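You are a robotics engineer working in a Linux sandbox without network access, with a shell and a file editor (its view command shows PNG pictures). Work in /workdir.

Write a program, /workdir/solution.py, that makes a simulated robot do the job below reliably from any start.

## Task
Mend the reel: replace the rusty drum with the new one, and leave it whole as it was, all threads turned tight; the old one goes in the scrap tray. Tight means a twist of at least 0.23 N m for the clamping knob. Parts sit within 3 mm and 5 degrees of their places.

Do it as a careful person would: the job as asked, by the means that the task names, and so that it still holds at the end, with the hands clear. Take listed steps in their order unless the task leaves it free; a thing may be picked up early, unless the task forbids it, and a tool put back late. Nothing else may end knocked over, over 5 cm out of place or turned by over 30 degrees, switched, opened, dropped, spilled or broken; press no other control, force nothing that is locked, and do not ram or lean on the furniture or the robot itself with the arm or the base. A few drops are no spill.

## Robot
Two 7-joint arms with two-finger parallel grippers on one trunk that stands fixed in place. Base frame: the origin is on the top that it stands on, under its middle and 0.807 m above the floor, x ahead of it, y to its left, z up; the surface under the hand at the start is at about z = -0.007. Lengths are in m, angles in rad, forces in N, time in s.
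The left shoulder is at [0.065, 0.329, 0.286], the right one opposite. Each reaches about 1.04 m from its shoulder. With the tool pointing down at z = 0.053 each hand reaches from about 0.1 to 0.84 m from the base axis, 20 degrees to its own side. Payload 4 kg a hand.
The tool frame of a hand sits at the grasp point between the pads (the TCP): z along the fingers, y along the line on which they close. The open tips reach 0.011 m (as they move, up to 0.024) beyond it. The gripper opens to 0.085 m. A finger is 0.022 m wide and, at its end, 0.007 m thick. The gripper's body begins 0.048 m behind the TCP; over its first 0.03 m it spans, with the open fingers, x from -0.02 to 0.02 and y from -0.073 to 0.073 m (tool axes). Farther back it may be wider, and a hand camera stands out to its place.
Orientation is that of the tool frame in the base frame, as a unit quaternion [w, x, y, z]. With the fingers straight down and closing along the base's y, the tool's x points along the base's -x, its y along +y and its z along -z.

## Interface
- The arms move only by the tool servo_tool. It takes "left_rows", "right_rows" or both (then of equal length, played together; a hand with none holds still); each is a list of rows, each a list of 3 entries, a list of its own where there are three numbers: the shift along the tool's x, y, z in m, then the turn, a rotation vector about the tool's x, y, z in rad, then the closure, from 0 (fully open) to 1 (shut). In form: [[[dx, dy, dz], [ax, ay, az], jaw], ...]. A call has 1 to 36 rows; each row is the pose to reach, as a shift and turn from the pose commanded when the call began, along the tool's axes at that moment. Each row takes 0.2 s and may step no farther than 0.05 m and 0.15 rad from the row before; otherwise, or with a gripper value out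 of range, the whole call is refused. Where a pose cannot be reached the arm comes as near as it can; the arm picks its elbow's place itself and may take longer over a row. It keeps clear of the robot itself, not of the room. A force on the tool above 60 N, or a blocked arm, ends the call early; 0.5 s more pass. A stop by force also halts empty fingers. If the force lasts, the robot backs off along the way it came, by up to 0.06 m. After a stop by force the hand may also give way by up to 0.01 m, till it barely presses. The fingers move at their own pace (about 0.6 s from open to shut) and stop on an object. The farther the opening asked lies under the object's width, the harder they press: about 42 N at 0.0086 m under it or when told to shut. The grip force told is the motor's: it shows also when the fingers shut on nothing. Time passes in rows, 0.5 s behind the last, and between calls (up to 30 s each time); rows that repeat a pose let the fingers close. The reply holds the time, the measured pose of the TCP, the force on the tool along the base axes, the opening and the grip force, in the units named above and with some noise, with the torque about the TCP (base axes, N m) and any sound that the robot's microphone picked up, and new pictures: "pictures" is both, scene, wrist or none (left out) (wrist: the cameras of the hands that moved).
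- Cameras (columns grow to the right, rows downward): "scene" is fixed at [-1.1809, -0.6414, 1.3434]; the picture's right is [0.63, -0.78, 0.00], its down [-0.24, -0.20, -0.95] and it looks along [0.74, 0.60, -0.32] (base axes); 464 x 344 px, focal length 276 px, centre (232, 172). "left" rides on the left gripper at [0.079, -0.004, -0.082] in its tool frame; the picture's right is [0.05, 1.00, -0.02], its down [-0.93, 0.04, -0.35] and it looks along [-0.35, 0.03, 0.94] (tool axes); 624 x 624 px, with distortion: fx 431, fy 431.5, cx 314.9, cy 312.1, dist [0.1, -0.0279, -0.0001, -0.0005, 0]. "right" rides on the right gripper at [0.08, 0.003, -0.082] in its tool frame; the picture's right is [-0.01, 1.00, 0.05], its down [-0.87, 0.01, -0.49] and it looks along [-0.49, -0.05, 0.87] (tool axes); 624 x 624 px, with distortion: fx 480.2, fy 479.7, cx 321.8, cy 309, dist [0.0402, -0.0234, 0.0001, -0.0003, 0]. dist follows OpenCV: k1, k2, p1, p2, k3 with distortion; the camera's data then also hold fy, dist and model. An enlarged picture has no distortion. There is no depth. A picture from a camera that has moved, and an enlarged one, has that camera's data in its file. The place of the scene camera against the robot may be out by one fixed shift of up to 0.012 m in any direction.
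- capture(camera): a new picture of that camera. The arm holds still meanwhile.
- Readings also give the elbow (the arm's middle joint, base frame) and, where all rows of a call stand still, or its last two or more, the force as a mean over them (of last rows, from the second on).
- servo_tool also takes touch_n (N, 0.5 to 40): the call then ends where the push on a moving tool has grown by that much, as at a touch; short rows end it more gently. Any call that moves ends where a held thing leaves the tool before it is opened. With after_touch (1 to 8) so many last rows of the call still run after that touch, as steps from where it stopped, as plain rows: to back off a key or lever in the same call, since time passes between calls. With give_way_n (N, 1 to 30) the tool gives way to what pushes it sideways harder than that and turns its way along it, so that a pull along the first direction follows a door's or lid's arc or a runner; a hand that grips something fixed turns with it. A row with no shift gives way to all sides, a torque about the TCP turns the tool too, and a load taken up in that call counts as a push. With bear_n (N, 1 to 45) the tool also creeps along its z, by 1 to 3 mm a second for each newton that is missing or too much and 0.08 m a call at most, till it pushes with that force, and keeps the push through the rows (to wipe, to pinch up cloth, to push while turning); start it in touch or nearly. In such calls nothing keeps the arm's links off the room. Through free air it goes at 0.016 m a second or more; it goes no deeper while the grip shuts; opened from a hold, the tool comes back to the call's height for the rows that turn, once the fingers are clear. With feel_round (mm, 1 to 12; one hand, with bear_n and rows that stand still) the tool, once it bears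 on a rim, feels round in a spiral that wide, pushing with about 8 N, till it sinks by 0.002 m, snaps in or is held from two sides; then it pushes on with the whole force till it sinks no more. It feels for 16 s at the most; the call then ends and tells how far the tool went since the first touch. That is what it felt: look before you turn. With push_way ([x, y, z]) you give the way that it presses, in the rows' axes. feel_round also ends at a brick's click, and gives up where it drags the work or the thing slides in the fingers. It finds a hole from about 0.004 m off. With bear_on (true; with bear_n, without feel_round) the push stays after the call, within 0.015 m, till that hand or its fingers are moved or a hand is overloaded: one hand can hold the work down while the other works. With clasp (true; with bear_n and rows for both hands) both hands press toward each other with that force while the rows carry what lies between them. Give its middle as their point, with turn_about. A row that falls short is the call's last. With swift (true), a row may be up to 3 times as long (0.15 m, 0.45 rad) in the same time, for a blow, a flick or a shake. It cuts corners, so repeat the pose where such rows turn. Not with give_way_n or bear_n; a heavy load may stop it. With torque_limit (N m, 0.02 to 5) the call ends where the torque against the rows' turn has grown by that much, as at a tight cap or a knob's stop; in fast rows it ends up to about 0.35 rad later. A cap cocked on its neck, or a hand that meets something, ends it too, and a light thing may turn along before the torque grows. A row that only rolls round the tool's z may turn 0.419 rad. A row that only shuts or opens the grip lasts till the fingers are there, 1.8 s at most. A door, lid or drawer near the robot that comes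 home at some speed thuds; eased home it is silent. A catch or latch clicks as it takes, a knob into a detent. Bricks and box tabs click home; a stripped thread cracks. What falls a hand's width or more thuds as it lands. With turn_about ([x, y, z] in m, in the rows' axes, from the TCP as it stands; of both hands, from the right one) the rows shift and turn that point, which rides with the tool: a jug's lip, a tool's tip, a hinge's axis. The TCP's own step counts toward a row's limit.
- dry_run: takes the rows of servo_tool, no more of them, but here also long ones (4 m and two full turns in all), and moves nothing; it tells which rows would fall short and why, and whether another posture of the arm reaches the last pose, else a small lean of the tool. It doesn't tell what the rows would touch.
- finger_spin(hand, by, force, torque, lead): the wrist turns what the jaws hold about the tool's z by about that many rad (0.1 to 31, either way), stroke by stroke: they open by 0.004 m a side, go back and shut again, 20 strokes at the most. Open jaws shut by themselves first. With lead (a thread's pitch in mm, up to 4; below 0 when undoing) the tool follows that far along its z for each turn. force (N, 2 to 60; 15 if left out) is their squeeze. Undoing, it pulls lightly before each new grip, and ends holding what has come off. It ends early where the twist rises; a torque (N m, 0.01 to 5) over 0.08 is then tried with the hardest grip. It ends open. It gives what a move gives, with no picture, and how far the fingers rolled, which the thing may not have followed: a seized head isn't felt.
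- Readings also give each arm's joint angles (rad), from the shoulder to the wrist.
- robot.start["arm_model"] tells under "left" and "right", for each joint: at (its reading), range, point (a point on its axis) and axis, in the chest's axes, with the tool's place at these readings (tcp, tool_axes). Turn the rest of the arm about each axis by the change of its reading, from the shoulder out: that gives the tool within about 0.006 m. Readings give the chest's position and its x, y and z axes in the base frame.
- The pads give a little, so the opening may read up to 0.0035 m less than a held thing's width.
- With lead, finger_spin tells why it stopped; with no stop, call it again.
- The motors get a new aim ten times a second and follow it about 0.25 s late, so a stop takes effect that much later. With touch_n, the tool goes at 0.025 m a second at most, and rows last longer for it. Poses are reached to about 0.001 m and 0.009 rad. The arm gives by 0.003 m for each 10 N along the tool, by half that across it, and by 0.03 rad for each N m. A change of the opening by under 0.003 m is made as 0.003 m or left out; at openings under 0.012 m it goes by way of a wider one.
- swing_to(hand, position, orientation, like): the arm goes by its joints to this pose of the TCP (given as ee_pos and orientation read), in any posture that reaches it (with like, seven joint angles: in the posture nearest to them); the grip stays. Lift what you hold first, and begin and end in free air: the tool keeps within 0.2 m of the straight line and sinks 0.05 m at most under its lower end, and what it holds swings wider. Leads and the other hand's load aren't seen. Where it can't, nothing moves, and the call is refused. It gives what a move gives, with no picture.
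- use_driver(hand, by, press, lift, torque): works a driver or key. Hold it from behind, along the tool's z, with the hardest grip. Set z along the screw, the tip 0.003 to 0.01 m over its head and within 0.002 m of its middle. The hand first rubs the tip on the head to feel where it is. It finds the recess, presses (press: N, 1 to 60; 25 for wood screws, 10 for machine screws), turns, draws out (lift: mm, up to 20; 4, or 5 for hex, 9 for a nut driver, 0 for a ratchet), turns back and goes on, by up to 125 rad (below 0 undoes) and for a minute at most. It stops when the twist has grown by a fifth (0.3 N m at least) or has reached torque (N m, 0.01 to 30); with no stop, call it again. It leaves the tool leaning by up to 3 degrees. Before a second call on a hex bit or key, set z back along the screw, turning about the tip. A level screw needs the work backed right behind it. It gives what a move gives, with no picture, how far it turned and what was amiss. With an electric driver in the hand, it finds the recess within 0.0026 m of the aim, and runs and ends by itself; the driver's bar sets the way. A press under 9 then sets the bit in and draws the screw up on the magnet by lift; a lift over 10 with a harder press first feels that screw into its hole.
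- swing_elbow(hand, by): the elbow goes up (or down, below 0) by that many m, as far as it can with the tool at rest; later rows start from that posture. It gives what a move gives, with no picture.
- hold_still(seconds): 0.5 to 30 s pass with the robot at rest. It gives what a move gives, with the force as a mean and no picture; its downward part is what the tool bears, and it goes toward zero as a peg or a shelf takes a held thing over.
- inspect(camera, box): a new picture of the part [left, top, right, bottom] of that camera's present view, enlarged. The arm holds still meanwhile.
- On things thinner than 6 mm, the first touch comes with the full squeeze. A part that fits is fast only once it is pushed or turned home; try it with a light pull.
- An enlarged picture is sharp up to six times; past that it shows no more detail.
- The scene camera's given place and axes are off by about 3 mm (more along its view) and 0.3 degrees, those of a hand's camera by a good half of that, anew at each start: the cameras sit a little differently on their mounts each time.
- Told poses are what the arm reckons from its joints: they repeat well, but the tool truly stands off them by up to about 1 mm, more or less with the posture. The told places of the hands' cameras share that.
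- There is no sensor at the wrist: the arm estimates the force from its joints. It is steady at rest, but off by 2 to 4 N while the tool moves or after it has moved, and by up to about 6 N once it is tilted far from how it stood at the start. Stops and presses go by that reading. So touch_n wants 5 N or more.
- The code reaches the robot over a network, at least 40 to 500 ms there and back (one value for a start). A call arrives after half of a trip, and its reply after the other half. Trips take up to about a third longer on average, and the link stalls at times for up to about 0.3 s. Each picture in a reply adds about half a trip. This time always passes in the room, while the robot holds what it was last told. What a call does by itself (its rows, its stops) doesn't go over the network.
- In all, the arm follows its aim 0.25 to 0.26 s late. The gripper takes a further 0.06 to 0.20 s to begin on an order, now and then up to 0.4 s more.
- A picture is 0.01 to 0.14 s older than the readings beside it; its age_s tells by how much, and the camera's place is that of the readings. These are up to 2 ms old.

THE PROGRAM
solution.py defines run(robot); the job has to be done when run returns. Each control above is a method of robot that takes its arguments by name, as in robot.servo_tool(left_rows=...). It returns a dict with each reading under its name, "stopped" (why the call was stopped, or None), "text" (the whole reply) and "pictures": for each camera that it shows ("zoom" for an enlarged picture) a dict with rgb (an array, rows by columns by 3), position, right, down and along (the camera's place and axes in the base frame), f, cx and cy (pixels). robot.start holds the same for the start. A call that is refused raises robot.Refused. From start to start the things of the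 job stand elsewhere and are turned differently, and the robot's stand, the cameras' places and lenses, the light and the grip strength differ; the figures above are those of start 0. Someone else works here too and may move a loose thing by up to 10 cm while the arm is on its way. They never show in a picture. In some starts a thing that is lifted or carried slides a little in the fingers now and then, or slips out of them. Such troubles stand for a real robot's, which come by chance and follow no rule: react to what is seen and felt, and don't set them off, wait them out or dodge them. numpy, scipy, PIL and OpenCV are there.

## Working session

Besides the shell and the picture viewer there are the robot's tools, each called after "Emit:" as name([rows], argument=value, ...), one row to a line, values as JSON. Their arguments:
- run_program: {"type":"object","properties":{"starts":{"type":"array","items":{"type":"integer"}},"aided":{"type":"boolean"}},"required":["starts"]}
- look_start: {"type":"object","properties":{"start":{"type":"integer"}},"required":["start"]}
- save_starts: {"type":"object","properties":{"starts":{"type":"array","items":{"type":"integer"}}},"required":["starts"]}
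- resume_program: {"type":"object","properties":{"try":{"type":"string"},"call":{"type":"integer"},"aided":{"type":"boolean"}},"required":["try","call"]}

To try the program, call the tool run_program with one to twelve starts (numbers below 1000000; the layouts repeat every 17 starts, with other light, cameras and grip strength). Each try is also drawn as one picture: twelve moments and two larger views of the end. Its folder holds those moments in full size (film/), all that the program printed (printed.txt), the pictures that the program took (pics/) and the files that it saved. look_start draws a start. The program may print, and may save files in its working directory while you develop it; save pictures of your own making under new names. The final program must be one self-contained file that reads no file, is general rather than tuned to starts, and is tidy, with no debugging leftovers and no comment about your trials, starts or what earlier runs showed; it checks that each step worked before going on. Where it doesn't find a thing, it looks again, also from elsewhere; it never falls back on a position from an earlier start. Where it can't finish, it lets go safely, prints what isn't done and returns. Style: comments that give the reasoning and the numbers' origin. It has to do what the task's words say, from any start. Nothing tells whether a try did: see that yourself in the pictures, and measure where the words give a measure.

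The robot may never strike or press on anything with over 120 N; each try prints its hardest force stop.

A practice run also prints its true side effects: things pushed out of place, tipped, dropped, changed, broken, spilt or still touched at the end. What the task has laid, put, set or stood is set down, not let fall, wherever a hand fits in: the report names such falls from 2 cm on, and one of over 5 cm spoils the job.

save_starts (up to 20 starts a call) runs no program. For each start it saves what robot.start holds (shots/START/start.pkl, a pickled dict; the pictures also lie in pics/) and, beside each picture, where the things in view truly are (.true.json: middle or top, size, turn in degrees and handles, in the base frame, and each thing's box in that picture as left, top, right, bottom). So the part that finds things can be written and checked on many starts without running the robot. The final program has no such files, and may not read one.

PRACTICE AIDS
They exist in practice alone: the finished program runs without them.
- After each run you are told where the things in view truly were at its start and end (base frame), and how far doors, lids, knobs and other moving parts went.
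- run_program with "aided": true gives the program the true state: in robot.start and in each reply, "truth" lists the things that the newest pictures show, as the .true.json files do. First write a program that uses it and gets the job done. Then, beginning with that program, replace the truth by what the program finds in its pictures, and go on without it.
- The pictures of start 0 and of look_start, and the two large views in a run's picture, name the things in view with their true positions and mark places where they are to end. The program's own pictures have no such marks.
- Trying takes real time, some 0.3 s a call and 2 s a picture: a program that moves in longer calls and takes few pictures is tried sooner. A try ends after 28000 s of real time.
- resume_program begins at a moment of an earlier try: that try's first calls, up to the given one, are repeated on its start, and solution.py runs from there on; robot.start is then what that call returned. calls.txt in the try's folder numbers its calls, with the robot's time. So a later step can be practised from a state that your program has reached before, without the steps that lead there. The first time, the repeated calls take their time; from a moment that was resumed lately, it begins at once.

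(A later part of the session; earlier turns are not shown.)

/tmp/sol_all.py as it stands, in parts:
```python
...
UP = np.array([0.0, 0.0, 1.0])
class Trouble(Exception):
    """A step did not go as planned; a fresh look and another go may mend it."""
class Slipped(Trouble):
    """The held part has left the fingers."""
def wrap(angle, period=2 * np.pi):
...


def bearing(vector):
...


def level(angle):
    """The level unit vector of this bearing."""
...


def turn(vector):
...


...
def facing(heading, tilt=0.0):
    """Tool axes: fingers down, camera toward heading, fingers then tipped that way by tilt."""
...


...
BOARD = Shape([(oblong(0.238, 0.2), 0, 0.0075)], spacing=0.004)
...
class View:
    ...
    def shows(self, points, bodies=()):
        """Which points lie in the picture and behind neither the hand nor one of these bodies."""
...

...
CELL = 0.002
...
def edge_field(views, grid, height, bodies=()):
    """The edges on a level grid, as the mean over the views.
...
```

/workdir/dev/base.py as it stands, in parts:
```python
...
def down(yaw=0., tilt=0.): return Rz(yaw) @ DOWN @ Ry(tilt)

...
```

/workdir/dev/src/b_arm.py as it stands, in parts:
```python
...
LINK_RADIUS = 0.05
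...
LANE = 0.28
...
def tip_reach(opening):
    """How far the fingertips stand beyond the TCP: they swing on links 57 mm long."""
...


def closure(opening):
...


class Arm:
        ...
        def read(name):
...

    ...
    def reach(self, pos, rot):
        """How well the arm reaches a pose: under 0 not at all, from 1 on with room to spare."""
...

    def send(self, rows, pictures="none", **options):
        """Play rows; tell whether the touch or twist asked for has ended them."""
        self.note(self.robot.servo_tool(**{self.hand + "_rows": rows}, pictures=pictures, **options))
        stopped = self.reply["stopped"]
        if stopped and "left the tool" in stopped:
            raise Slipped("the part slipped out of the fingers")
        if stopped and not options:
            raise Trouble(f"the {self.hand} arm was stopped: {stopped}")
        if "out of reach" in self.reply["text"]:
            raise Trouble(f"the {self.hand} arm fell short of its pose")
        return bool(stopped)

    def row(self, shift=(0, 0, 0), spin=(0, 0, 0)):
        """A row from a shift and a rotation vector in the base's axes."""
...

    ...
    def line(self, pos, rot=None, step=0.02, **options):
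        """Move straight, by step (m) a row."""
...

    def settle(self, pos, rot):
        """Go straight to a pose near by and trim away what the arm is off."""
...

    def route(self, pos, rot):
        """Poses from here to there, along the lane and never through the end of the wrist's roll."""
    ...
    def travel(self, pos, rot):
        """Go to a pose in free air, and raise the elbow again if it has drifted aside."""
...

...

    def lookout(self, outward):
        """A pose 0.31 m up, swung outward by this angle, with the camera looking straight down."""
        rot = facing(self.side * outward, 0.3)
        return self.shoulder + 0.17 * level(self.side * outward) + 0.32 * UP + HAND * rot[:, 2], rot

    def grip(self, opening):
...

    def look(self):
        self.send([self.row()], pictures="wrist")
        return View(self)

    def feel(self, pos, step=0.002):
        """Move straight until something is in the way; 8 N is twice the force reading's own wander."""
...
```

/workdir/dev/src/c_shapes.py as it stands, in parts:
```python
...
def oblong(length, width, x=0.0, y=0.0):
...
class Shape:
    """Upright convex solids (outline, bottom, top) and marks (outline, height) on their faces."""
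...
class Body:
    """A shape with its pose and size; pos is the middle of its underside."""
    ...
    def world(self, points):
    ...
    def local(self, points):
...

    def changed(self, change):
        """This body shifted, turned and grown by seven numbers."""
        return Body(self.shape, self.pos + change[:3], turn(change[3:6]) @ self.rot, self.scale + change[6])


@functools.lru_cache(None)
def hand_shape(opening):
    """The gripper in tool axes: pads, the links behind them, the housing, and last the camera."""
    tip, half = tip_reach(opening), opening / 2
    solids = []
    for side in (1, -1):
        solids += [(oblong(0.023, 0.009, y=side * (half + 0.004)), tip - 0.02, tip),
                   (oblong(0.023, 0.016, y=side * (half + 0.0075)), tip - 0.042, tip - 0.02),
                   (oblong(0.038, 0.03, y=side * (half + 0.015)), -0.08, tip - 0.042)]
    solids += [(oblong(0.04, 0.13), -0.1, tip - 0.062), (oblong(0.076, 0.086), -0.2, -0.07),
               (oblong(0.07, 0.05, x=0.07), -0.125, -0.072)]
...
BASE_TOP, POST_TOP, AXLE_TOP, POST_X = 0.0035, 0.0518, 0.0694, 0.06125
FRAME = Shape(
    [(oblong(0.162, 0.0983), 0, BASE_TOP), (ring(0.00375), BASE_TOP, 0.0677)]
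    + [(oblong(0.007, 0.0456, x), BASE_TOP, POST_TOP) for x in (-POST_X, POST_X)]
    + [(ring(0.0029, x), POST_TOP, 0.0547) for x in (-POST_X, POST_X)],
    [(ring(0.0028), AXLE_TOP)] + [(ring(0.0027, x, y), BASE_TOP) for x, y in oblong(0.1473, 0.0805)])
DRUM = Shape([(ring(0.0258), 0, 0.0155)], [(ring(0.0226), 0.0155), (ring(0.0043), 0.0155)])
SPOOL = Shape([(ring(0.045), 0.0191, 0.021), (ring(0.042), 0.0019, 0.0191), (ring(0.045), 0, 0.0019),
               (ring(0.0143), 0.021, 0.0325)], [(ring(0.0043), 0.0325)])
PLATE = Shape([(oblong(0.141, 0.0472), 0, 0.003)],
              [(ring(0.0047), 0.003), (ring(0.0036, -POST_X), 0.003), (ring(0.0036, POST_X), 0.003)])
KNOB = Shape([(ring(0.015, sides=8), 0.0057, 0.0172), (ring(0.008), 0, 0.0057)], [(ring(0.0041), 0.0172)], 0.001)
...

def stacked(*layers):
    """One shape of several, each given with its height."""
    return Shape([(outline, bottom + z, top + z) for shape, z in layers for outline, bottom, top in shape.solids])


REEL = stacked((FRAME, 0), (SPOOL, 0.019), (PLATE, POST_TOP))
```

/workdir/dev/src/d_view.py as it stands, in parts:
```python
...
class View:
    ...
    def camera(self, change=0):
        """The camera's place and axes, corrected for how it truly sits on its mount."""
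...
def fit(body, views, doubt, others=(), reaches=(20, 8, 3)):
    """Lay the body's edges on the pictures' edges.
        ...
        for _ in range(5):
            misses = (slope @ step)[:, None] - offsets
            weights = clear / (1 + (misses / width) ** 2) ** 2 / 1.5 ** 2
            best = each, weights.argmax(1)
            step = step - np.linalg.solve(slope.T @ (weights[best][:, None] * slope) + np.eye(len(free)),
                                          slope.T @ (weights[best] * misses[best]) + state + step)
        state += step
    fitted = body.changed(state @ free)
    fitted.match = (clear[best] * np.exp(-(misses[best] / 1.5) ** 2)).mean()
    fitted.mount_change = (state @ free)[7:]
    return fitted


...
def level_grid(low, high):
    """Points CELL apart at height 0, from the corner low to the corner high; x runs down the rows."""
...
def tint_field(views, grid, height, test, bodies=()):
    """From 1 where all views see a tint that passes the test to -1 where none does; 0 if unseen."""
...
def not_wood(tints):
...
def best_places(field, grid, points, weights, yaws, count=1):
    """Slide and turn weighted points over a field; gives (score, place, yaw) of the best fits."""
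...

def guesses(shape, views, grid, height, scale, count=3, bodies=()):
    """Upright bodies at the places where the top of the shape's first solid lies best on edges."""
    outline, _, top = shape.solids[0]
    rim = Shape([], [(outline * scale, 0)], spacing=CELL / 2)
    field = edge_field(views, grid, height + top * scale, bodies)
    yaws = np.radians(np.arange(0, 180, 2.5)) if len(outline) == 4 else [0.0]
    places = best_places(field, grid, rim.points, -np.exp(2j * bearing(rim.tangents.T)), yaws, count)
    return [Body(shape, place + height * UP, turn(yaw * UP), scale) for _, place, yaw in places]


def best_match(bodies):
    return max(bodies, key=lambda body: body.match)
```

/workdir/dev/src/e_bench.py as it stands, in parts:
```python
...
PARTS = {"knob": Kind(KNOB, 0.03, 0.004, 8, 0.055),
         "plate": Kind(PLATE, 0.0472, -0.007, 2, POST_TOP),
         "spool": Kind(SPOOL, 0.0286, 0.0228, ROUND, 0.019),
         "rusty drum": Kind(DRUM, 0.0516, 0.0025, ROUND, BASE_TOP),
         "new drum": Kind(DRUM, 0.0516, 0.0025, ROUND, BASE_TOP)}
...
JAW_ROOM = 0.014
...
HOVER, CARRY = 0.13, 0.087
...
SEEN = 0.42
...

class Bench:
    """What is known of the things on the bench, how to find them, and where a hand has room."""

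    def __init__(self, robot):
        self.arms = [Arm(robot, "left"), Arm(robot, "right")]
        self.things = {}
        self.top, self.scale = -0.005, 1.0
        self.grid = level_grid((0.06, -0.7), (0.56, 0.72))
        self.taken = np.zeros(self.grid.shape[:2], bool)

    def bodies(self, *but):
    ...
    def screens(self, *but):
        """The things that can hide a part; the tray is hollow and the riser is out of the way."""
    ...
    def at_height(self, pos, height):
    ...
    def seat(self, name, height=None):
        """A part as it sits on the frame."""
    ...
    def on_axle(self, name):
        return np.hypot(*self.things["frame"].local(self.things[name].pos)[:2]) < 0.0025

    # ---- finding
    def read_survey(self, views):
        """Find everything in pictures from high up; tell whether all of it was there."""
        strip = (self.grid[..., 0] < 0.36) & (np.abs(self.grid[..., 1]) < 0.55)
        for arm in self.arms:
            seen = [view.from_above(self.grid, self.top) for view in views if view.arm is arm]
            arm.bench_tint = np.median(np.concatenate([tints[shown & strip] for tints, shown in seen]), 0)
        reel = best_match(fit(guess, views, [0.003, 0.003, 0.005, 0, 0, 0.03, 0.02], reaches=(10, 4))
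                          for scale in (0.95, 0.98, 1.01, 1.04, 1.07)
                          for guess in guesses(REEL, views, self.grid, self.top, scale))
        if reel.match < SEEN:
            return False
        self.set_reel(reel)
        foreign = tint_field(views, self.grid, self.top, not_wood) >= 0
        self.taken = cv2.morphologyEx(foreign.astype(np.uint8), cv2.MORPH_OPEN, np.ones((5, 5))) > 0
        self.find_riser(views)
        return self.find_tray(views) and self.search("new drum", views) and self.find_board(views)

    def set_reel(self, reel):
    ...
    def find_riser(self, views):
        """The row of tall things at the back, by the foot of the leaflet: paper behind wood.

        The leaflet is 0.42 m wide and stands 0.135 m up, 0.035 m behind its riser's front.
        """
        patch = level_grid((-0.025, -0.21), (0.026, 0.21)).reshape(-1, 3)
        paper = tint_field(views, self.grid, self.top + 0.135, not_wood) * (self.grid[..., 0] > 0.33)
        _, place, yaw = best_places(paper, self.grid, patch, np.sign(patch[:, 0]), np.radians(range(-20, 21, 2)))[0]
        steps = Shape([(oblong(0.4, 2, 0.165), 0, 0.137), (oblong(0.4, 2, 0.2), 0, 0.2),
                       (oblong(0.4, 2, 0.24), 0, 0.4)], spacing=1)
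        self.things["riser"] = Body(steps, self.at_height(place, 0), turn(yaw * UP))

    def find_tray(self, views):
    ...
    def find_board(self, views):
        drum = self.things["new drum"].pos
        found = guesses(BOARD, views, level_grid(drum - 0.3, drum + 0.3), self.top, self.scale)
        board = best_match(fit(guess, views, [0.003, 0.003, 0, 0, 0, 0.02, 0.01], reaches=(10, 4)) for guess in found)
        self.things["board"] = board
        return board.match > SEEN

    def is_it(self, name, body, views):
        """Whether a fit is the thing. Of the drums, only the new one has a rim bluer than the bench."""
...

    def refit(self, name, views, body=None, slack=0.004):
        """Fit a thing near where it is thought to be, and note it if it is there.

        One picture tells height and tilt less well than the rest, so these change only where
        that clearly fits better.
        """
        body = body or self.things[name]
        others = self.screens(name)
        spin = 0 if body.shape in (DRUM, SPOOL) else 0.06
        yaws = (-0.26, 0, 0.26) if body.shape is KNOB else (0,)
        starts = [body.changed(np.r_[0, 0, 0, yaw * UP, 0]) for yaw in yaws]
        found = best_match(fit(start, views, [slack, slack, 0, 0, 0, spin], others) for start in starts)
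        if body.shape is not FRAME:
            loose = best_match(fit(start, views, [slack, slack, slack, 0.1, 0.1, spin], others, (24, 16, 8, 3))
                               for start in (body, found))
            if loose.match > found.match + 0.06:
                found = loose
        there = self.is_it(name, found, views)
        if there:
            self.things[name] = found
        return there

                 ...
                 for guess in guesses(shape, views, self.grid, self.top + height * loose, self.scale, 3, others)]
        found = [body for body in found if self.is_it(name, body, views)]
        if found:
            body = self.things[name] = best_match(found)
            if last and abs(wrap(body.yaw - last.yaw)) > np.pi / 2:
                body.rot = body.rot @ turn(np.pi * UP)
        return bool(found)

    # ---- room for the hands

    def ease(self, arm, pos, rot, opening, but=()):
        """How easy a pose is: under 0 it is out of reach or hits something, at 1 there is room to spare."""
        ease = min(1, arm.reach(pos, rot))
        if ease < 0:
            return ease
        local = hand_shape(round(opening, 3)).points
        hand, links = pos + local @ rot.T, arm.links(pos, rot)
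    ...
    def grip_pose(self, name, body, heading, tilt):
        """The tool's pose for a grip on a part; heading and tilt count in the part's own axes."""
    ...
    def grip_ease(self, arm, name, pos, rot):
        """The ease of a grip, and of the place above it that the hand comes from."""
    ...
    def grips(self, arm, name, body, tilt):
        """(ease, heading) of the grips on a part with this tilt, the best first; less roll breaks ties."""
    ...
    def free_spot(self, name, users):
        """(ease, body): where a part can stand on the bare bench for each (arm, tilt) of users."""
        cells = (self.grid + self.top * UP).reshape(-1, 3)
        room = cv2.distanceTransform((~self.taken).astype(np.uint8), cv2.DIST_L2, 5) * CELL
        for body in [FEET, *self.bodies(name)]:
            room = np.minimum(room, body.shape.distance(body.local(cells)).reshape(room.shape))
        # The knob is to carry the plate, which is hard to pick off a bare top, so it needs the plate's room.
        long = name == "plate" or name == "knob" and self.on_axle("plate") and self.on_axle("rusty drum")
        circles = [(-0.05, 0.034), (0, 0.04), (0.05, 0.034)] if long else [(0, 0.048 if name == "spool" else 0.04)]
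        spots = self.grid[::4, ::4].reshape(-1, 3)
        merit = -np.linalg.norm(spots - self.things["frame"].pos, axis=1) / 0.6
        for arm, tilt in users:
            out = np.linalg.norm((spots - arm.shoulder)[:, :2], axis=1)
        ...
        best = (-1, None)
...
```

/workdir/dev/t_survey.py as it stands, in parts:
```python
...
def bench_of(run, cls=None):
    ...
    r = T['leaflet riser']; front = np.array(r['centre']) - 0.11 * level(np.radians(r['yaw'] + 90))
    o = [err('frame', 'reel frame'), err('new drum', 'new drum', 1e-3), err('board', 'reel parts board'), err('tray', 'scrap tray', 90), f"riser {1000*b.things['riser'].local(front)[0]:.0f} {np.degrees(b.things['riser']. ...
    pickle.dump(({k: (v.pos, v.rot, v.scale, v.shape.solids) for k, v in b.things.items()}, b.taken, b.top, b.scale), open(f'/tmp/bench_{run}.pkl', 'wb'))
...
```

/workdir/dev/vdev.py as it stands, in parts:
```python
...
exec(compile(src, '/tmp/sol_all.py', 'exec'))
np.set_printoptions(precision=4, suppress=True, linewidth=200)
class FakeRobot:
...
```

View /tmp/m.png

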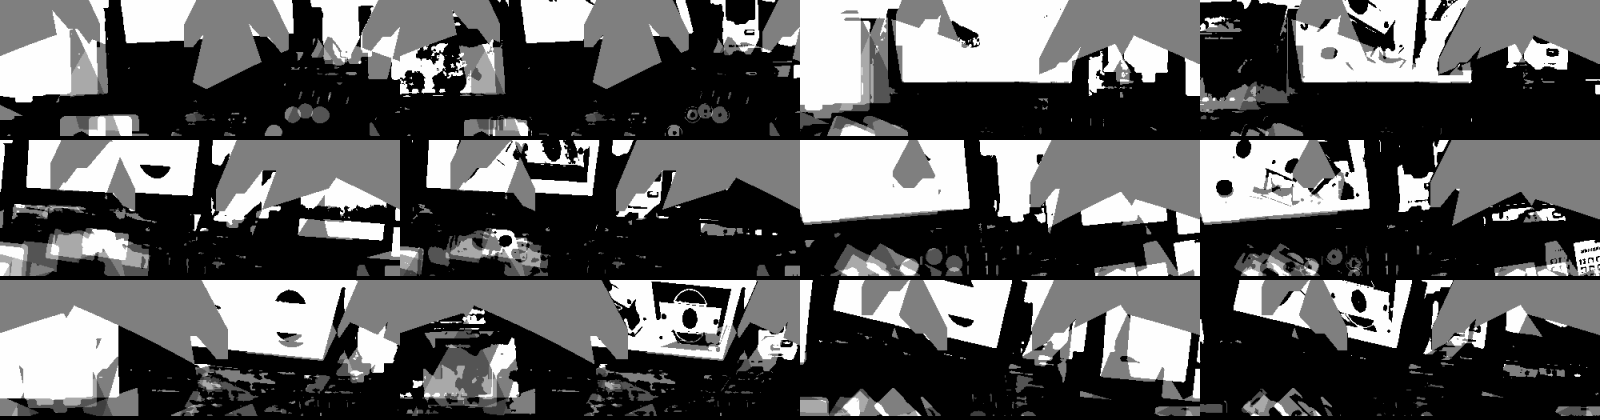

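```bash
cd /workdir/dev && python3 - <<'E'
import re
def sub(f, a, b):
    s = open(f).read(); assert s.count(a) == 1, (f, a, s.count(a)); open(f, 'w').write(s.replace(a, b))
f='src/b_arm.py'
sub(f, '''    def lookout(self, outward):
        """A pose 0.31 m up, swung outward by this angle, with the camera looking straight down."""
        rot = facing(self.side * outward, 0.3)
''', '''    def lookout(self, outward=1.15, tilt=0.3):
        """A pose 0.31 m up, swung outward by this angle; at a tilt of 0.3 the camera looks straight down."""
        rot = facing(self.side * outward, tilt)
''')
sub(f, '''    def send(self, rows''', '''    def cloud(self, pos, rot, opening):
        """Balls (x, y, z, radius) along the hand's edges and the links."""
        hand, links = pos + hand_shape(round(opening, 3)).points @ rot.T, self.links(pos, rot)
        return np.r_[np.c_[hand, np.zeros(len(hand))], np.c_[links, np.full(len(links), LINK_RADIUS)]]

    def send(self, rows''')
sub(f, '''    def look(self):''', '''    def roll(self, angle, step, **options):
        """Turn about the tool's z, by step (rad) a row."""
        count = int(abs(angle) / step) + 1
        return self.send([[[0, 0, 0], [0, 0, float(angle * (i + 1) / count)], closure(self.opening)]
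                          for i in range(count)], **options)

    def look(self):''')
f='src/c_shapes.py'
sub(f, '''

def stacked(*layers):
    """One shape of several, each given with its height."""
    return Shape([(outline, bottom + z, top + z) for shape, z in layers for outline, bottom, top in shape.solids])


REEL = stacked((FRAME, 0), (SPOOL, 0.019), (PLATE, POST_TOP))
''', '')
sub(f, '''    def changed(self, change):''', '''    def carried(self, before, after):
        """This body where it ends if it rides along with another."""
        spin = after.rot @ before.rot.T
        return Body(self.shape, after.pos + spin @ (self.pos - before.pos), spin @ self.rot, self.scale)

    def changed(self, change):''')
f='src/d_view.py'
sub(f, '''    fitted.match = (clear[best] * np.exp(-(misses[best] / 1.5) ** 2)).mean()
''', '''    # Edges of both directions have to agree, or an oblong that has slid lengthwise would still pass.
    agree, ways = clear[best] * np.exp(-(misses[best] / 1.5) ** 2), slope[:, :2]
    fitted.match = np.sqrt(abs(np.linalg.det(agree * ways.T @ ways) / (np.linalg.det(ways.T @ ways) + 1e-9)))
''')
f='src/e_bench.py'
sub(f, '''

class Bench:''', '''

@functools.lru_cache(None)
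def reel_shape(*names):
    """The frame with these parts on it, as one shape."""
    return Shape(FRAME.solids + [(outline, bottom + PARTS[name].seat, top + PARTS[name].seat)
                                 for name in names for outline, bottom, top in PARTS[name].shape.solids])


class Bench:''')
sub(f, '''        return np.hypot(*self.things["frame"].local(self.things[name].pos)[:2]) < 0.0025
''', '''        x, y, z = self.things["frame"].local(self.things[name].pos)
        return np.hypot(x, y) < 0.003 and z < AXLE_TOP - 0.002

    def stack(self):
        return [name for name in PARTS if name in self.things and self.on_axle(name)]

    def note(self, name, body):
        """Remember where a thing is; the frame takes along what is on its axle."""
        for part in self.stack() if name == "frame" else ():
            self.things[part] = self.things[part].carried(self.things[name], body)
        self.things[name] = body
''')
sub(f, '''for guess in guesses(REEL, views''', '''for guess in guesses(reel_shape("spool", "plate"), views''')
sub(f, '''        paper = tint_field(views, self.grid, self.top + 0.135, not_wood) * (self.grid[..., 0] > 0.33)
        _, place, yaw = best_places(paper, self.grid, patch,''', '''        back = level_grid((0.33, -0.55), (0.64, 0.55))
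        paper = tint_field(views, back, self.top + 0.135, lambda tints: not_wood(tints) & (tints[..., 0] > -0.3))
        _, place, yaw = best_places(paper, back, patch,''')
sub(f, '''[0.003, 0.003, 0, 0, 0, 0.02, 0.01], reaches=(10, 4)) for guess in found)''', '''[0.003, 0.003, 0.003, 0, 0, 0.02, 0.01], (), (10, 4)) for guess in found)''')
sub(f, '''        if there:
            self.things[name] = found''', '''        if there:
            self.note(name, found)''')
s=open(f).read()
a=s.index('    def refit('); b=s.index('    # ---- room for the hands')
s=s[:a]+'''    def refit(self, name, views, slack=0.003):
        """Fit a thing near where it is thought to be, and note it if it is there.

        One picture tells height and tilt less well than the rest, so these change only where
        that clearly fits better.
        """
        if name == "tray":
            return self.find_tray(views)
        body, others = self.things[name], self.screens(name)
        spin = 0 if body.shape in (DRUM, SPOOL) else 0.05
        yaws = (-0.3, -0.15, 0, 0.15, 0.3) if body.shape is KNOB else (0,)
        found = best_match(fit(body.changed(np.r_[0, 0, 0, yaw * UP, 0]), views, [slack, slack, 0, 0, 0, spin], others)
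                           for yaw in yaws)
        if body.shape is not FRAME:
            loose = best_match(fit(start, views, [slack, slack, slack, 0.06, 0.06, spin], others, reaches)
                               for start, reaches in ((body, (30, 16, 8, 3)), (found, (8, 5, 3))))
            if loose.match > found.match + 0.04:
                found = loose
        there = self.is_it(name, found, views)
        if there:
            self.note(name, found)
        return there

    def search(self, name, views):
        """Look all over the pictures for a thing, lying on the bench or on something."""
        if name == "tray":
            return self.find_tray(views)
        loose, riders = name in PARTS, () if name in PARTS else self.stack()
        shape = PARTS[name].shape if loose else reel_shape(*riders)
        others, last = self.screens(name, *riders), self.things.get(name)
        doubt = [0.004, 0.004, 0.006 * loose, 0.08 * loose, 0.08 * loose, 0 if shape in (DRUM, SPOOL) else 0.1]
        found = [fit(guess, views, doubt, others, (16, 10, 4)) for height in ((0.004, 0.025, 0.05) if loose else (0,))
                 for guess in guesses(shape, views, self.grid, self.top + height, self.scale, 3, others)]
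        found = [body for body in found if self.is_it(name, body, views)]
        if found:
            body = best_match(found)
            if last and abs(wrap(body.yaw - last.yaw)) > np.pi / 2:
                body.rot = body.rot @ turn(np.pi * UP)
            body.shape = shape if loose else FRAME
            self.note(name, body)
        return bool(found)

'''+s[b:]
open(f,'w').write(s)
sub(f, '''        merit = -np.linalg.norm(spots - self.things["frame"].pos, axis=1) / 0.6
''', '''        # Best is near the reel, but out of the way of a hand on it, and away from the robot's feet.
        merit = (np.minimum(spots[:, 0] - 0.14, 0) / 0.1
                 - abs(np.linalg.norm(spots - self.things["frame"].pos, axis=1) - 0.15) / 0.6)
''')
E
cat > src/f_handle.py <<'E'


# ---------------------------------------------------------------- moving parts

# Near its own shoulder and far from it an arm reaches the bench only with the hand tilted.
TILTS = (0, 0.2, -0.2, 0.35, -0.35, 0.5, -0.5)
# The knob's foot is this high on the frame where it rests on the start of its thread.
THREAD_START = 0.061
Grip = collections.namedtuple("Grip", "ease arm heading tilt")


class Handler(Bench):
    """Looks for things, picks parts up and puts them down."""

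    def __init__(self, robot):
        super().__init__(robot)
        self.worker = self.grip = self.hand = None
        self.blocked = []

    def other(self, arm):
        return self.arms[arm is self.arms[0]]

    def rise(self, arm):
        if arm.pos[2] < self.top + HOVER - 0.005:
            arm.line(self.at_height(arm.pos, HOVER), step=0.01)

    def park(self, arm):
        if np.linalg.norm(arm.pos - arm.lookout()[0]) > 0.01:
            self.rise(arm)
            arm.travel(*arm.lookout())

    def hover(self, arm, pos, rot):
        self.park(self.other(arm))
        self.rise(arm)
        arm.travel(self.at_height(pos, HOVER), rot)

    # ---- looking

    def look_around(self, arm):
        """Pictures of this arm's half of the bench from high up, one of them toward the back."""
        self.park(self.other(arm))
        self.park(arm)
        arm.swing(*arm.lookout())
        views = []
        for outward, tilt in ((-1.15, 0.3), (-0.6, 0.6), (-0.3, 0.3), (0.4, 0.3), (1.15, 0.3)):
            arm.swing(*arm.lookout(outward, tilt))
            views.append(arm.look())
        return views

    def survey(self):
        for arm in self.arms:
            arm.line(np.array([LANE, arm.pos[1], 0.27]))
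        for arm in self.arms:
            self.park(arm)
        for _ in range(3):
            if self.read_survey([view for arm in self.arms for view in self.look_around(arm)]):
                return
        raise Trouble("the reel, the new drum on its board and the scrap tray were not all found")

    def hunt(self, name, view):
        """Find a thing that is not where it was: in this view, else from high up, else with the other arm."""
        if not (self.search(name, [view]) or self.search(name, self.look_around(view.arm))
                or self.search(name, self.look_around(self.other(view.arm)))):
            raise Trouble(f"the {name} is not to be seen")

    def check(self, name, view):
        """Bring a thing's place up to date. If it has gone, find it; the step then starts anew."""
        if name in self.stack():
            self.check("frame", view)
        if not self.refit(name, [view]):
            self.hunt(name, view)
            raise Trouble(f"the {name} was not where it had been")

    def appoint_worker(self):
        """Choose the arm that works on the reel, where the hand has to stand upright, and true its camera."""
        axle = self.things["frame"].pos

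        def merit(arm):
            rot = facing(bearing(axle - arm.shoulder))
            ease = min([arm.reach(self.at_height(axle, height), rot) for height in (0.025, HOVER)]
                       + [self.grips(arm, "plate", self.seat("plate"), 0)[0][0]])
            if arm is self.worker and ease > 0:
                return np.inf
            return ease - 0.3 * np.linalg.norm(self.things["new drum"].pos - arm.shoulder)

        arm = max(self.arms, key=merit)
        if arm is not self.worker:
            self.calibrate(arm)
            self.worker = arm

    def calibrate(self, arm):
        """Measure the frame, and how the camera sits on the hand, from two sides and by touch.

        The holes have half a millimetre of play on the axle, a third of the camera's given error.
        """
        knob = self.things["knob"]
        rots = [knob.rot @ facing(heading) for ease, heading in self.grips(arm, "knob", self.seat("knob"), 0) if ease > 0]
        rots = min(itertools.combinations(rots, 2), key=lambda pair: np.round(pair[0][:, 0] @ pair[1][:, 0], 2))
        aside = 0.03 * level(bearing(knob.pos - arm.shoulder) + np.pi / 2)
        arm.opening, views = 0.06, []
        for rot, shift in zip(np.repeat(rots, 2, 0), (aside, -aside, -aside, aside)):
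            pos = self.at_height(self.things["frame"].pos, HOVER)
            self.hover(arm, pos + shift * (self.ease(arm, pos + shift, rot, arm.opening) > 0), rot)
            views.append(arm.look())
        frame = fit(self.things["frame"], views, [0.003] * 3 + [0, 0, 0.02, 0.01] + [0.002] * 3 + [0.004] * 3,
                    self.screens("frame"), (20, 12, 6, 3, 3))
        if frame.match < SEEN + 0.1:
            self.hunt("frame", views[-1])
            raise Trouble("the frame was not where it had been")
        arm.mount_error += frame.mount_change
        self.set_reel(frame)
        # Upright views cannot tell the camera's height on the hand; shut fingers on the plate can.
        arm.opening = 0
        eases, rot = self.grips(arm, "plate", self.seat("plate"), 0), None
        self.check("knob", views[-1])
        knob = fit(self.things["knob"], views, [0.001, 0.001, 0.002, 0, 0, 0.03], self.screens("knob"), (8, 4, 3))
        self.note("knob", knob)
        top = knob.world(0.0172 * UP) + tip_reach(0) * UP
        self.hover(arm, top, arm.rot)
        arm.line(top + 0.008 * UP)
        if not arm.feel(top - 0.01 * UP, step=0.001):
            raise Trouble("the knob was not felt where it was seen")
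        error = arm.pos[2] - top[2]
        self.touch_error = error
        self.rise(arm)

    # ---- picking up and putting down

    def target(self, name, goal):
        """Where a part is to lie: on the frame, in the tray or, the plate, on the knob."""
        base = self.things[goal]
        if goal == "frame":
            return self.seat(name, THREAD_START if name == "knob" else None)
        if goal == "tray":
            return Body(PARTS[name].shape, base.world(0.004 * UP), base.rot, self.scale)
        return Body(PLATE, base.world(0.0172 * UP), base.rot, self.scale)

    def plan(self, name, goal):
        """The best grip for a part; one that also reaches the goal, if there is such."""
        def rated(arm, tilt):
            ease, heading = next((grip for grip in self.grips(arm, name, self.things[name], tilt)
                                  if all(abs(wrap(grip[1] - way, np.pi)) > 0.6 for way in self.blocked)), (-1, 0))
            if ease <= 0:
                return Grip(ease, arm, heading, tilt)
            if goal != "tray" and arm is not self.worker:
                there = -1
            else:
                there = 1 if goal == "bench" else self.grips(arm, name, self.target(name, goal), tilt)[0][0]
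            ease = min(ease, there) + 2 if there > 0 else ease
            return Grip(ease + 0.8 * (0.5 - abs(tilt)) + 0.3 * (arm is self.worker), arm, heading, tilt)

        best = rated(self.worker, 0)
        if best.ease < 3.3:
            best = max((rated(arm, tilt) for arm in self.arms for tilt in TILTS), key=lambda grip: grip.ease)
        if best.ease <= 0:
            self.blocked = []
            raise Trouble(f"no hand has room to grip the {name}")
        return best

    def pick(self, name, grip):
        arm, width = grip.arm, PARTS[name].width * self.scale
        arm.opening = width + JAW_ROOM
        self.hover(arm, *self.grip_pose(name, self.things[name], grip.heading, grip.tilt))
        self.check(name, arm.look())
        pos, rot = self.grip_pose(name, self.things[name], grip.heading, grip.tilt)
        arm.settle(self.at_height(pos, HOVER), rot)
        if arm.feel(pos, step=0.005) and arm.feel(pos) and arm.pos[2] > pos[2] + 0.002:
            self.blocked.append(grip.heading)
            raise Trouble(f"a finger met something beside the {name}")
        arm.settle(pos, rot)
        arm.grip(width - 0.01)
        if abs(arm.width - width) > 0.004:
            raise Trouble(f"the fingers shut to {arm.width:.3f} m, not on the {name}")
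        self.grip, self.hand, self.blocked = grip, Body(None, arm.pos, arm.rot), []
        self.rise(arm)

    def watch(self, name):
        """Take a picture, and see in it how the held part sits in the fingers now."""
        view = self.grip.arm.look()
        self.things[name], self.hand = self.things[name].carried(self.hand, view.hand), view.hand
        if view.arm.width < PARTS[name].width * self.scale - 0.006:
            raise Slipped(f"the {name} is no longer between the fingers")
        if not self.refit(name, [view], slack=0.002):
            raise Trouble(f"the {name} does not sit in the fingers as it did")
        return view

    def pose_for(self, name, target):
        """The tool's pose that brings the held part to the target."""
        hand = self.hand.carried(self.things[name], target)
        return hand.pos, hand.rot

    def put(self, name, goal):
        """Set the held part down at its goal or, if this grip cannot, on the bench; tell which."""
        _, arm, heading, tilt = self.grip
        ways = [(-1, 0)]
        if goal == "tray" or goal != "bench" and arm is self.worker:
            ways = self.grips(arm, name, self.target(name, goal), tilt)
        place = goal if ways[0][0] > 0 else "bench"
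        if place == "bench":
            then = self.worker if goal != "tray" else self.other(arm)
            ease, spot = self.free_spot(name, [(arm, tilt), (then, 0)])
            if ease <= 0:
                raise Trouble(f"there is no room on the bench for the {name}")
            ways = self.grips(arm, name, spot, tilt)
        # The plate goes back the same way round as it came off.
        spin = max(ways, key=lambda way: way[0] * (1 + 99 * (name == "plate" and place == "frame" and way[1] == heading)))[1]

        def target():
            body = spot if place == "bench" else self.target(name, place)
            return body.changed(np.r_[0, 0, 0, (spin - heading) * UP, 0])

        pos, rot = self.pose_for(name, target())
        # The plate would hide the knob under it, so the hand first stops to one side.
        self.hover(arm, pos + (place == "knob") * 0.06 * rot[:, 1] * np.sign(rot[:, 1] @ ([LANE, 0, 0] - pos)), rot)
        view = self.watch(name)
        if place != "bench":
            self.check(place, view)
        pos, rot = self.pose_for(name, target())
        over = AXLE_TOP * self.scale + 0.004 + self.top - target().pos[2] if place == "frame" else 0.04
        arm.line(self.at_height(pos, HOVER), rot)
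        arm.settle(pos + over * UP, rot)
        arm.feel(pos + 0.003 * UP, step=0.004) or arm.feel(pos - 0.008 * UP, step=0.0015)
        self.watch(name)
        short = self.things[name].pos[2] - target().pos[2]
        if abs(short) > (0.0018 if place == "frame" else 0.005):
            if place == "bench":
                self.taken |= np.linalg.norm(self.grid - spot.pos, axis=2) < 0.04
            raise Trouble(f"the {name} stopped {1000 * short:.0f} mm over its place")
        self.release(name)
        return place == goal

    def release(self, name):
        arm, self.grip = self.grip.arm, None
        arm.grip(PARTS[name].width * self.scale + JAW_ROOM)
        self.rise(arm)
        self.check(name, arm.look())

    def move(self, name, goal):
        """Bring a part to its goal, by as many grips as that takes."""
        for _ in range(8):
            try:
                self.appoint_worker()
                if not self.grip:
                    self.pick(name, self.plan(name, goal))
                if self.put(name, goal):
                    return
            except Trouble as trouble:
                print(f"{trouble}; trying again")
                self.recover(name, trouble)
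        raise Trouble(f"the {name} could not be brought to the {goal}")

    def recover(self, name, trouble):
        dropper = self.grip.arm if self.grip and isinstance(trouble, Slipped) else None
        if dropper:
            self.grip = None
        for arm in self.arms:
            if not self.grip and arm.pos[2] < self.top + HOVER:
                arm.grip(PARTS[name].width * self.scale + JAW_ROOM)
            self.rise(arm)
        if dropper:
            self.hunt(name, dropper.look())
E
cat > src/g_job.py <<'E'


# ---------------------------------------------------------------- the knob's thread

LEAD = 0.00125
EIGHTH = np.pi / 4


def gap(a, b):
    """The least distance between two clouds of balls."""
    return (cdist(a[:, :3], b[:, :3]) - a[:, 3:] - b[:, 3]).min()


class Job(Handler):
    """The repair. The frame stands loose, so one hand presses it down while the other turns the knob."""

    def knob_pose(self, heading):
        return self.grip_pose("knob", self.things["knob"], heading, 0)

    def presses(self, arm):
        """(ease, pos, rot) of the poses in which shut fingers, leaning away, touch a corner of the base."""
        frame, found = self.things["frame"], []
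        for corner, swing, lean, quarter in itertools.product(
                oblong(0.144, 0.084), np.radians(range(-75, 76, 25)), (0.45, 0.65, 0.85), range(4)):
            spot = frame.world(np.r_[corner, BASE_TOP])
            away = bearing(spot - frame.pos) + swing
            leaning = turn(lean * np.cross(UP, level(away)))
            rot = leaning @ facing(away + quarter * np.pi / 2)
            # It is the outer edge of the fingertips, 22 by 14 mm together, that touches.
            pos = spot - (0.007 if quarter % 2 else 0.011) * leaning @ level(away) - tip_reach(0) * rot[:, 2]
            ease = min(arm.reach(pos, rot), arm.reach(self.at_height(pos, HOVER), rot))
            if ease > 0:
                found.append((min(ease, self.ease(arm, pos + 0.01 * UP, rot, 0)) * (1.1 - 0.2 * lean), pos, rot))
        return sorted((press for press in found if press[0] > 0), key=lambda press: -press[0])

    def plan_turning(self):
        """The least and the greatest heading of the worker's strokes, and the other hand's press."""
        arm, helper = self.worker, self.other(self.worker)
        opening = PARTS["knob"].width * self.scale + JAW_ROOM
        poses = [self.knob_pose(i * EIGHTH / 2) for i in range(16)]
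        eases = np.array([self.grip_ease(arm, "knob", *pose) for pose in poses])
        low = [arm.cloud(pos, rot, opening) for pos, rot in poses]
        high = [arm.cloud(self.at_height(pos, HOVER), rot, opening) for pos, rot in poses]
        best = (0,)
        for ease, pos, rot in self.presses(helper):
            if ease <= best[0]:
                break
            # The robot keeps some 12 mm between its own parts.
            room = np.minimum(eases, [(gap(helper.cloud(pos, rot, 0), cloud) - 0.015) / 0.02 for cloud in low])
            merit, first, count = max((min(ease, room.take(range(first, first + count + 1), mode="wrap").min())
                                       * (count / 8) ** 0.5, first, count) for first in range(0, 16, 2) for count in (4, 6, 8))
            if merit > best[0]:
                waiting = high[(first + count // 4 * 2) % 16]
                way = helper.route(self.at_height(pos, HOVER), rot)[::-2] + [(pos, rot)]
                merit = min(merit, (min(gap(helper.cloud(*pose, 0), waiting) for pose in way) - 0.015) / 0.01)
            if merit > best[0]:
                best = (merit, first * EIGHTH / 2, (first + count // 4 * 2) * EIGHTH / 2, (first + count) * EIGHTH / 2, (pos, rot))
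        self.turn_merit = best[0]
        if not best[0]:
            raise Trouble("the hands have no room to hold the frame and turn the knob")
        return best[1:]

    def take_hold(self):
        """Press the frame down and bring the worker's open jaws round the knob; gives the strokes' ends."""
        self.appoint_worker()
        arm, helper = self.worker, self.other(self.worker)
        self.park(helper)
        least, middle, greatest, (pos, rot) = self.plan_turning()
        arm.opening, helper.opening = PARTS["knob"].width * self.scale + JAW_ROOM, 0
        planned = self.things["frame"]
        self.hover(arm, *self.knob_pose(middle))
        helper.travel(self.at_height(pos, HOVER), rot)
        self.check("frame", arm.look())
        pos = self.things["frame"].world(planned.local(pos))
        helper.line(pos + 0.04 * UP, rot)
        helper.feel(pos + 0.003 * UP, step=0.005)
        helper.send([helper.row()] * 8, bear_n=25, push_way=(-UP @ helper.rot).tolist(), bear_on=True)
        self.press_error = helper.pos - pos
        if np.linalg.norm(helper.pos - pos) > 0.006:
            raise Trouble("the fingers did not come down on the frame's base")
        self.check("knob", arm.look())
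        pos, rot = self.knob_pose(middle)
        arm.settle(self.at_height(pos, HOVER), rot)
        if arm.feel(pos, step=0.005) and arm.feel(pos):
            raise Trouble("a finger met something beside the knob")
        return least, middle, greatest

    def stroke(self, back, forth, lift, step, **options):
        """Turn the open jaws back, grip, and turn forth. Headings grow against the tool's z."""
        arm, width = self.worker, PARTS["knob"].width * self.scale
        arm.grip(width + JAW_ROOM)
        arm.roll(-back, 0.4)
        arm.settle(self.knob_pose(0)[0] + lift * UP, facing(bearing(arm.rot[:, 0])))
        arm.grip(width - 0.01)
        if abs(arm.width - width) > 0.004:
            raise Trouble("the fingers did not shut on the knob")
        start, twist = arm.joints[6], arm.torque[2]
        stopped = arm.roll(-forth, step, **options)
        return stopped, -arm.side * (arm.joints[6] - start), arm.torque[2] - twist

    def let_go(self):
        arm = self.worker
        arm.grip(PARTS["knob"].width * self.scale + JAW_ROOM)
        self.rise(arm)
        self.park(self.other(arm))

    def unscrew(self):
        least, heading, greatest = self.take_hold()
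        middle = heading
        knob = self.things["knob"]
        rise = self.seat("knob", THREAD_START).pos[2] - knob.pos[2]
        turned = 0
        while turned < 7.5 * 2 * np.pi:
            self.stroke(least - heading, greatest - least, min(rise, LEAD * turned / 2 / np.pi), 0.4 if turned else 0.15)
            heading, turned = greatest, turned + greatest - least
        self.note("knob", knob.changed(np.r_[rise * UP, 0, 0, 0, 0]))
        self.worker.grip(PARTS["knob"].width * self.scale + JAW_ROOM)
        self.worker.roll(heading - middle, 0.4)
        self.let_go()

    def screw(self):
        least, heading, greatest = self.take_hold()
        middle = heading
        knob = self.things["knob"]
        sink = knob.pos[2] - self.seat("knob").pos[2]
        turned, firm = 0, 0
        while firm < 2:
            if turned > 9 * 2 * np.pi:
                raise Trouble("the knob turns without getting tight")
            back = (greatest - heading + 0.05) // EIGHTH * EIGHTH
            stopped, angle, twist = self.stroke(back, least - heading - back, -min(sink, LEAD * turned / 2 / np.pi),
                                                0.4 if turned < 4.2 * 2 * np.pi and not firm else 0.09, torque_limit=0.5)
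            heading, turned = heading + back + angle, turned - angle
            firm = firm + 1 if stopped and (not firm or abs(angle) < 0.9) else 0
        self.note("knob", knob.changed(np.r_[-sink * UP, -turned * UP, 0]))
        self.worker.grip(PARTS["knob"].width * self.scale + JAW_ROOM)
        self.worker.roll(heading - middle, 0.4)
        self.let_go()
        self.check("knob", self.worker.look())


def run(robot):
    job = Job(robot)
    job.survey()
    job.unscrew()
    for name, goal in (("knob", "bench"), ("plate", "knob"), ("spool", "bench"), ("rusty drum", "tray"),
                       ("new drum", "frame"), ("spool", "frame"), ("plate", "frame"), ("knob", "frame")):
        job.move(name, goal)
    job.screw()
    job.park(job.worker)
E
sed -i 's/^        if reel.match < SEEN:/        if reel.match < SEEN:/' src/e_bench.py
(python3 t_survey.py 020_start0 020_start14 021_start10 021_start11 021_start12 021_start13 021_start16 > /tmp/o1 2>&1 &  python3 t_survey.py 021_start18 021_start19 021_start3 021_start4 021_start5 021_start6 021_start9 > /tmp/o2 2>&1; wait); cat /tmp/o1 /tmp/o2
```

```text
start0 True frame 0.00(1,0) new drum 0.79(2,-0) board 0.58(1,-0) tray 0.00(1,-1) riser -33 0 left 1.0 1.0 right 1.0 1.0 76s 6s
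start14 True frame 0.00(2,0) new drum 0.69(2,0) board 0.60(1,-0) tray 0.00(1,2) riser -36 0 left 1.0 1.0 right 1.0 1.0 85s 4s
Traceback (most recent call last):
  File "/workdir/dev/t_survey.py", line 22, in <module>
    o = [err('frame', 'reel frame'), err('new drum', 'new drum', 1e-3), err('board', 'reel parts board'), err('tray', 'scrap tray', 90), f"riser {1000*b.things['riser'].local(front)[0]:.0f} {np.degrees(b.things['riser'].yaw) - r['yaw'] - 90:.0f}"]
         ~~~^^^^^^^^^^^^^^^^^^^^^^^
  File "/workdir/dev/t_survey.py", line 20, in err
    def err(k, n, per=180): x = b.things[k]; return f"{k} {x.match:.2f}({1000*np.linalg.norm((x.pos - T[n]['centre'])[:2]):.0f},{wrap(np.degrees(x.yaw) - T[n]['yaw'], per):.0f})"
                                ~~~~~~~~^^^
KeyError: 'frame'
start18 True frame 0.00(1,0) new drum 0.64(0,-0) board 0.68(1,0) tray 0.00(1,0) riser -33 -1 left 1.0 1.0 right 1.0 1.0 69s 5s
start19 True frame 0.00(2,-0) new drum 0.61(3,0) board 0.56(3,-0) tray 0.00(1,0) riser -38 1 left 1.0 1.0 right 1.0 1.0 71s 5s
start3 True frame 0.00(1,-1) new drum 0.66(0,0) board 0.60(2,0) tray 0.00(2,1) riser -37 1 left 1.0 0.8 right 1.0 0.8 59s 1s
start4 True frame 0.00(1,-0) new drum 0.86(2,-0) board 0.70(2,-0) tray 0.00(1,-1) riser -36 0 left 1.0 1.0 right 1.0 1.0 24s 2s
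start5 True frame 0.00(2,0) new drum 0.64(2,-0) board 0.69(4,0) tray 0.00(2,1) riser -31 0 left 1.0 1.0 right 1.0 1.0 26s 2s
start6 True frame 0.00(0,-0) new drum 0.74(2,-0) board 0.62(1,-0) tray 0.00(1,2) riser -33 1 left 1.0 1.0 right 1.0 1.0 29s 2s
start9 True frame 0.00(1,0) new drum 0.78(1,0) board 0.78(0,-0) tray 0.00(1,3) riser -35 0 left 1.0 1.0 right 1.0 1.0 30s 2s
```

```bash
cd /workdir/dev && sed -i '1s/.*/import os; os.environ["OMP_NUM_THREADS"] = os.environ["OPENBLAS_NUM_THREADS"] = "1"\nimport sys, glob, json, pickle, types/' vdev.py && sed -i 's/^np.set_printoptions/cv2.setNumThreads(1); np.set_printoptions/' vdev.py && cat > t.py <<'E'
from t_survey import *
for run in sys.argv[1:]:
    b,V,S,T=bench_of(run); views=V[:8]; t0=time.time()
    F=[fit(guess, views, [0.003, 0.003, 0.005, 0, 0, 0.03, 0.02], reaches=(10, 4)) for scale in (0.95, 0.98, 1.01, 1.04, 1.07) for guess in guesses(reel_shape('spool','plate'), views, b.grid, b.top, scale)]
    e=lambda f:np.linalg.norm((f.pos-T['reel frame']['centre'])[:2])<0.006
    print(run, 'right', [(i%3, round(f.match,2).item(), round(f.scale,3).item()) for i,f in enumerate(F) if e(f)], 'wrong %.2f'%max(f.match for f in F if not e(f)), round(T['reel frame']['size'][0]/0.162,3), '%.0fs'%(time.time()-t0))
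E
cat > par.sh <<'E'
#!/bin/bash
# run a script over many runs, in two processes
s=$1; shift; a=(); b=(); i=0
for r in "$@"; do r=$(basename $r); if (( i++ % 2 )); then b+=($r); else a+=($r); fi; done
python3 $s "${a[@]}" > /tmp/o1 2>&1 & python3 $s "${b[@]}" > /tmp/o2 2>&1; wait; cat /tmp/o1 /tmp/o2
E
chmod +x par.sh; ./par.sh t.py ../runs/02[01]_*
```

```text
020_start0 right [(0, 0.65, 1.027), (0, 0.65, 1.027), (0, 0.65, 1.027)] wrong 0.26 1.031 9s
021_start10 right [(2, 0.48, 1.043), (0, 0.48, 1.043)] wrong 0.36 1.043 8s
021_start12 right [(0, 0.51, 0.998), (0, 0.48, 1.009), (0, 0.48, 1.009), (0, 0.48, 1.009)] wrong 0.31 1.0 8s
021_start16 right [(1, 0.64, 0.978), (0, 0.64, 0.978), (0, 0.64, 0.978), (1, 0.64, 0.978)] wrong 0.33 0.975 9s
021_start19 right [(0, 0.46, 0.988), (0, 0.5, 0.987), (0, 0.47, 0.988), (0, 0.5, 0.987), (1, 0.44, 1.01)] wrong 0.29 0.994 9s
021_start4 right [(2, 0.7, 1.013), (0, 0.7, 1.013), (0, 0.7, 1.013), (0, 0.7, 1.013)] wrong 0.28 1.019 9s
021_start6 right [(1, 0.52, 0.992), (0, 0.52, 0.993), (0, 0.5, 0.998), (0, 0.49, 1.0), (1, 0.5, 0.999)] wrong 0.29 1.006 9s
020_start14 right [(1, 0.62, 1.027), (0, 0.62, 1.027), (0, 0.62, 1.028)] wrong 0.31 1.031 9s
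021_start11 right [(0, 0.5, 0.981), (0, 0.5, 0.98), (0, 0.5, 0.979), (0, 0.5, 0.982), (0, 0.44, 0.995)] wrong 0.27 0.988 8s
021_start13 right [(0, 0.71, 0.991), (0, 0.71, 0.991), (0, 0.71, 0.991), (0, 0.71, 0.991), (2, 0.71, 0.991)] wrong 0.37 0.994 8s
021_start18 right [(1, 0.69, 0.997), (0, 0.69, 0.997), (0, 0.69, 0.998), (0, 0.69, 0.998), (2, 0.69, 0.998)] wrong 0.29 1.0 8s
021_start3 right [(1, 0.55, 0.992), (0, 0.55, 0.992), (0, 0.55, 0.992), (0, 0.54, 0.993)] wrong 0.28 1.0 10s
021_start5 right [(0, 0.54, 0.971), (0, 0.53, 0.971), (0, 0.53, 0.971), (0, 0.53, 0.971), (2, 0.45, 0.973)] wrong 0.25 0.981 10s
021_start9 right [(0, 0.6, 0.981), (0, 0.6, 0.982), (0, 0.55, 0.987), (0, 0.55, 0.987), (0, 0.55, 0.987)] wrong 0.30 0.988 9s
```

```bash
cd /workdir/dev && cat > ed.py <<'E'
def sub(f, a, b):
    f = '/workdir/dev/src/' + {x[0]: x for x in __import__('os').listdir('/workdir/dev/src')}[f] if len(f) == 1 else f
    s = open(f).read(); assert s.count(a) == 1, (f, a, s.count(a)); open(f, 'w').write(s.replace(a, b))
def between(f, a, b, new):
    f = '/workdir/dev/src/' + {x[0]: x for x in __import__('os').listdir('/workdir/dev/src')}[f] if len(f) == 1 else f
    s = open(f).read(); i = s.index(a); j = s.index(b, i + 1) if b else len(s); open(f, 'w').write(s[:i] + new + s[j:])
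E
python3 - <<'E'
from ed import *
between('d', 'def guesses(', 'def best_match', '''def candidates(shape, views, grid, height, scale, doubt, others=()):
    """Fits of a shape, from the places where the top of its first solid lies best on edges."""
    outline, _, top = shape.solids[0]
    rim = Shape([], [(outline * scale, 0)], spacing=CELL / 2)
    field = edge_field(views, grid, height + top * scale, others)
    yaws = np.radians(np.arange(0, 180, 2.5)) if len(outline) == 4 else [0.0]
    for _, place, yaw in best_places(field, grid, rim.points, -np.exp(2j * bearing(rim.tangents.T)), yaws, 4):
        guess = Body(shape, place + height * UP, turn(yaw * UP), scale)
        # The two cameras disagree by some pixels, so only the one that sees more of it counts.
        shares = {view: view.shows(guess.world(shape.points[::5]), others).mean() for view in views}
        arm = max(views, key=lambda one: sum(shares[view] for view in views if view.arm is one.arm)).arm
        own = [view for view in views if view.arm is arm and shares[view] > 0.3]
        yield fit(guess, own, doubt, others, (16, 10, 4)) if own else guess


''')
between('e', '        reel = best_match(', '        if reel.match', '''        reel = best_match(body for scale in (0.95, 0.98, 1.01, 1.04, 1.07) for body in candidates(
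            reel_shape("spool", "plate"), views, self.grid, self.top, scale, [0.003, 0.003, 0.005, 0, 0, 0.03, 0.02]))
''')
between('e', '        found = guesses(BOARD', '        self.things["board"]', '''        board = best_match(candidates(BOARD, views, level_grid(drum - 0.3, drum + 0.3), self.top, self.scale,
                                      [0.003, 0.003, 0.003, 0, 0, 0.02, 0.01]))
''')
between('e', '        found = [fit(guess, views, doubt', '        if found:', '''        found = [body for height in ((0.004, 0.025, 0.05) if loose else (0,))
                 for body in candidates(shape, views, self.grid, self.top + height, self.scale, doubt, others)
                 if self.is_it(name, body, views)]
''')
E
cat > t.py <<'E'
from t_survey import *
for run in sys.argv[1:]:
    b,V,S,T=bench_of(run); views=V[:8]; t0=time.time()
    F=[f for scale in (0.95, 0.98, 1.01, 1.04, 1.07) for f in candidates(reel_shape('spool','plate'), views, b.grid, b.top, scale,[0.003, 0.003, 0.005, 0, 0, 0.03, 0.02])]
    e=lambda f:np.linalg.norm((f.pos-T['reel frame']['centre'])[:2])<0.006
    B=best_match(F)
    print(run, 'right', [round(f.match,2).item() for i,f in enumerate(F) if e(f)], 'wrong %.2f'%max(f.match for f in F if not e(f)), 'dscale %.3f dz %.1f'%(B.scale-T['reel frame']['size'][0]/0.162, 1000*(B.pos[2]-T['reel frame']['foot_top_z'][0])), '%.0fs'%(time.time()-t0))
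E
./par.sh t.py ../runs/02[01]_*
```

```text
020_start0 right [0.63, 0.63, 0.63, 0.63, 0.63] wrong 0.30 dscale 0.001 dz 1.3 9s
021_start10 right [0.55, 0.55, 0.55] wrong 0.38 dscale -0.002 dz -4.6 9s
021_start12 right [0.69, 0.69, 0.69, 0.69, 0.69] wrong 0.33 dscale 0.001 dz -2.0 9s
021_start16 right [0.64, 0.65, 0.65, 0.65] wrong 0.38 dscale 0.002 dz -3.2 12s
021_start19 right [0.69, 0.69, 0.69, 0.69, 0.69] wrong 0.31 dscale -0.012 dz 0.1 11s
021_start4 right [0.74, 0.74, 0.74, 0.75, 0.75] wrong 0.28 dscale -0.000 dz -1.9 11s
021_start6 right [0.67, 0.67, 0.67, 0.67, 0.67] wrong 0.61 dscale -0.006 dz -2.7 11s
020_start14 right [0.63, 0.62, 0.62] wrong 0.34 dscale -0.003 dz -0.4 11s
021_start11 right [0.74, 0.74, 0.74, 0.74, 0.74] wrong 0.28 dscale -0.001 dz -0.2 9s
021_start13 right [0.73, 0.73, 0.73, 0.73, 0.73] wrong 0.39 dscale -0.003 dz -2.2 10s
021_start18 right [0.69, 0.69, 0.7, 0.7, 0.69] wrong 0.26 dscale -0.003 dz -3.0 10s
021_start3 right [0.55, 0.55, 0.55, 0.55] wrong 0.31 dscale -0.007 dz -4.6 13s
021_start5 right [0.74, 0.74, 0.74, 0.74, 0.74] wrong 0.25 dscale 0.009 dz -6.8 12s
021_start9 right [0.78, 0.78, 0.78, 0.77, 0.78] wrong 0.31 dscale -0.007 dz 0.3 11s
```

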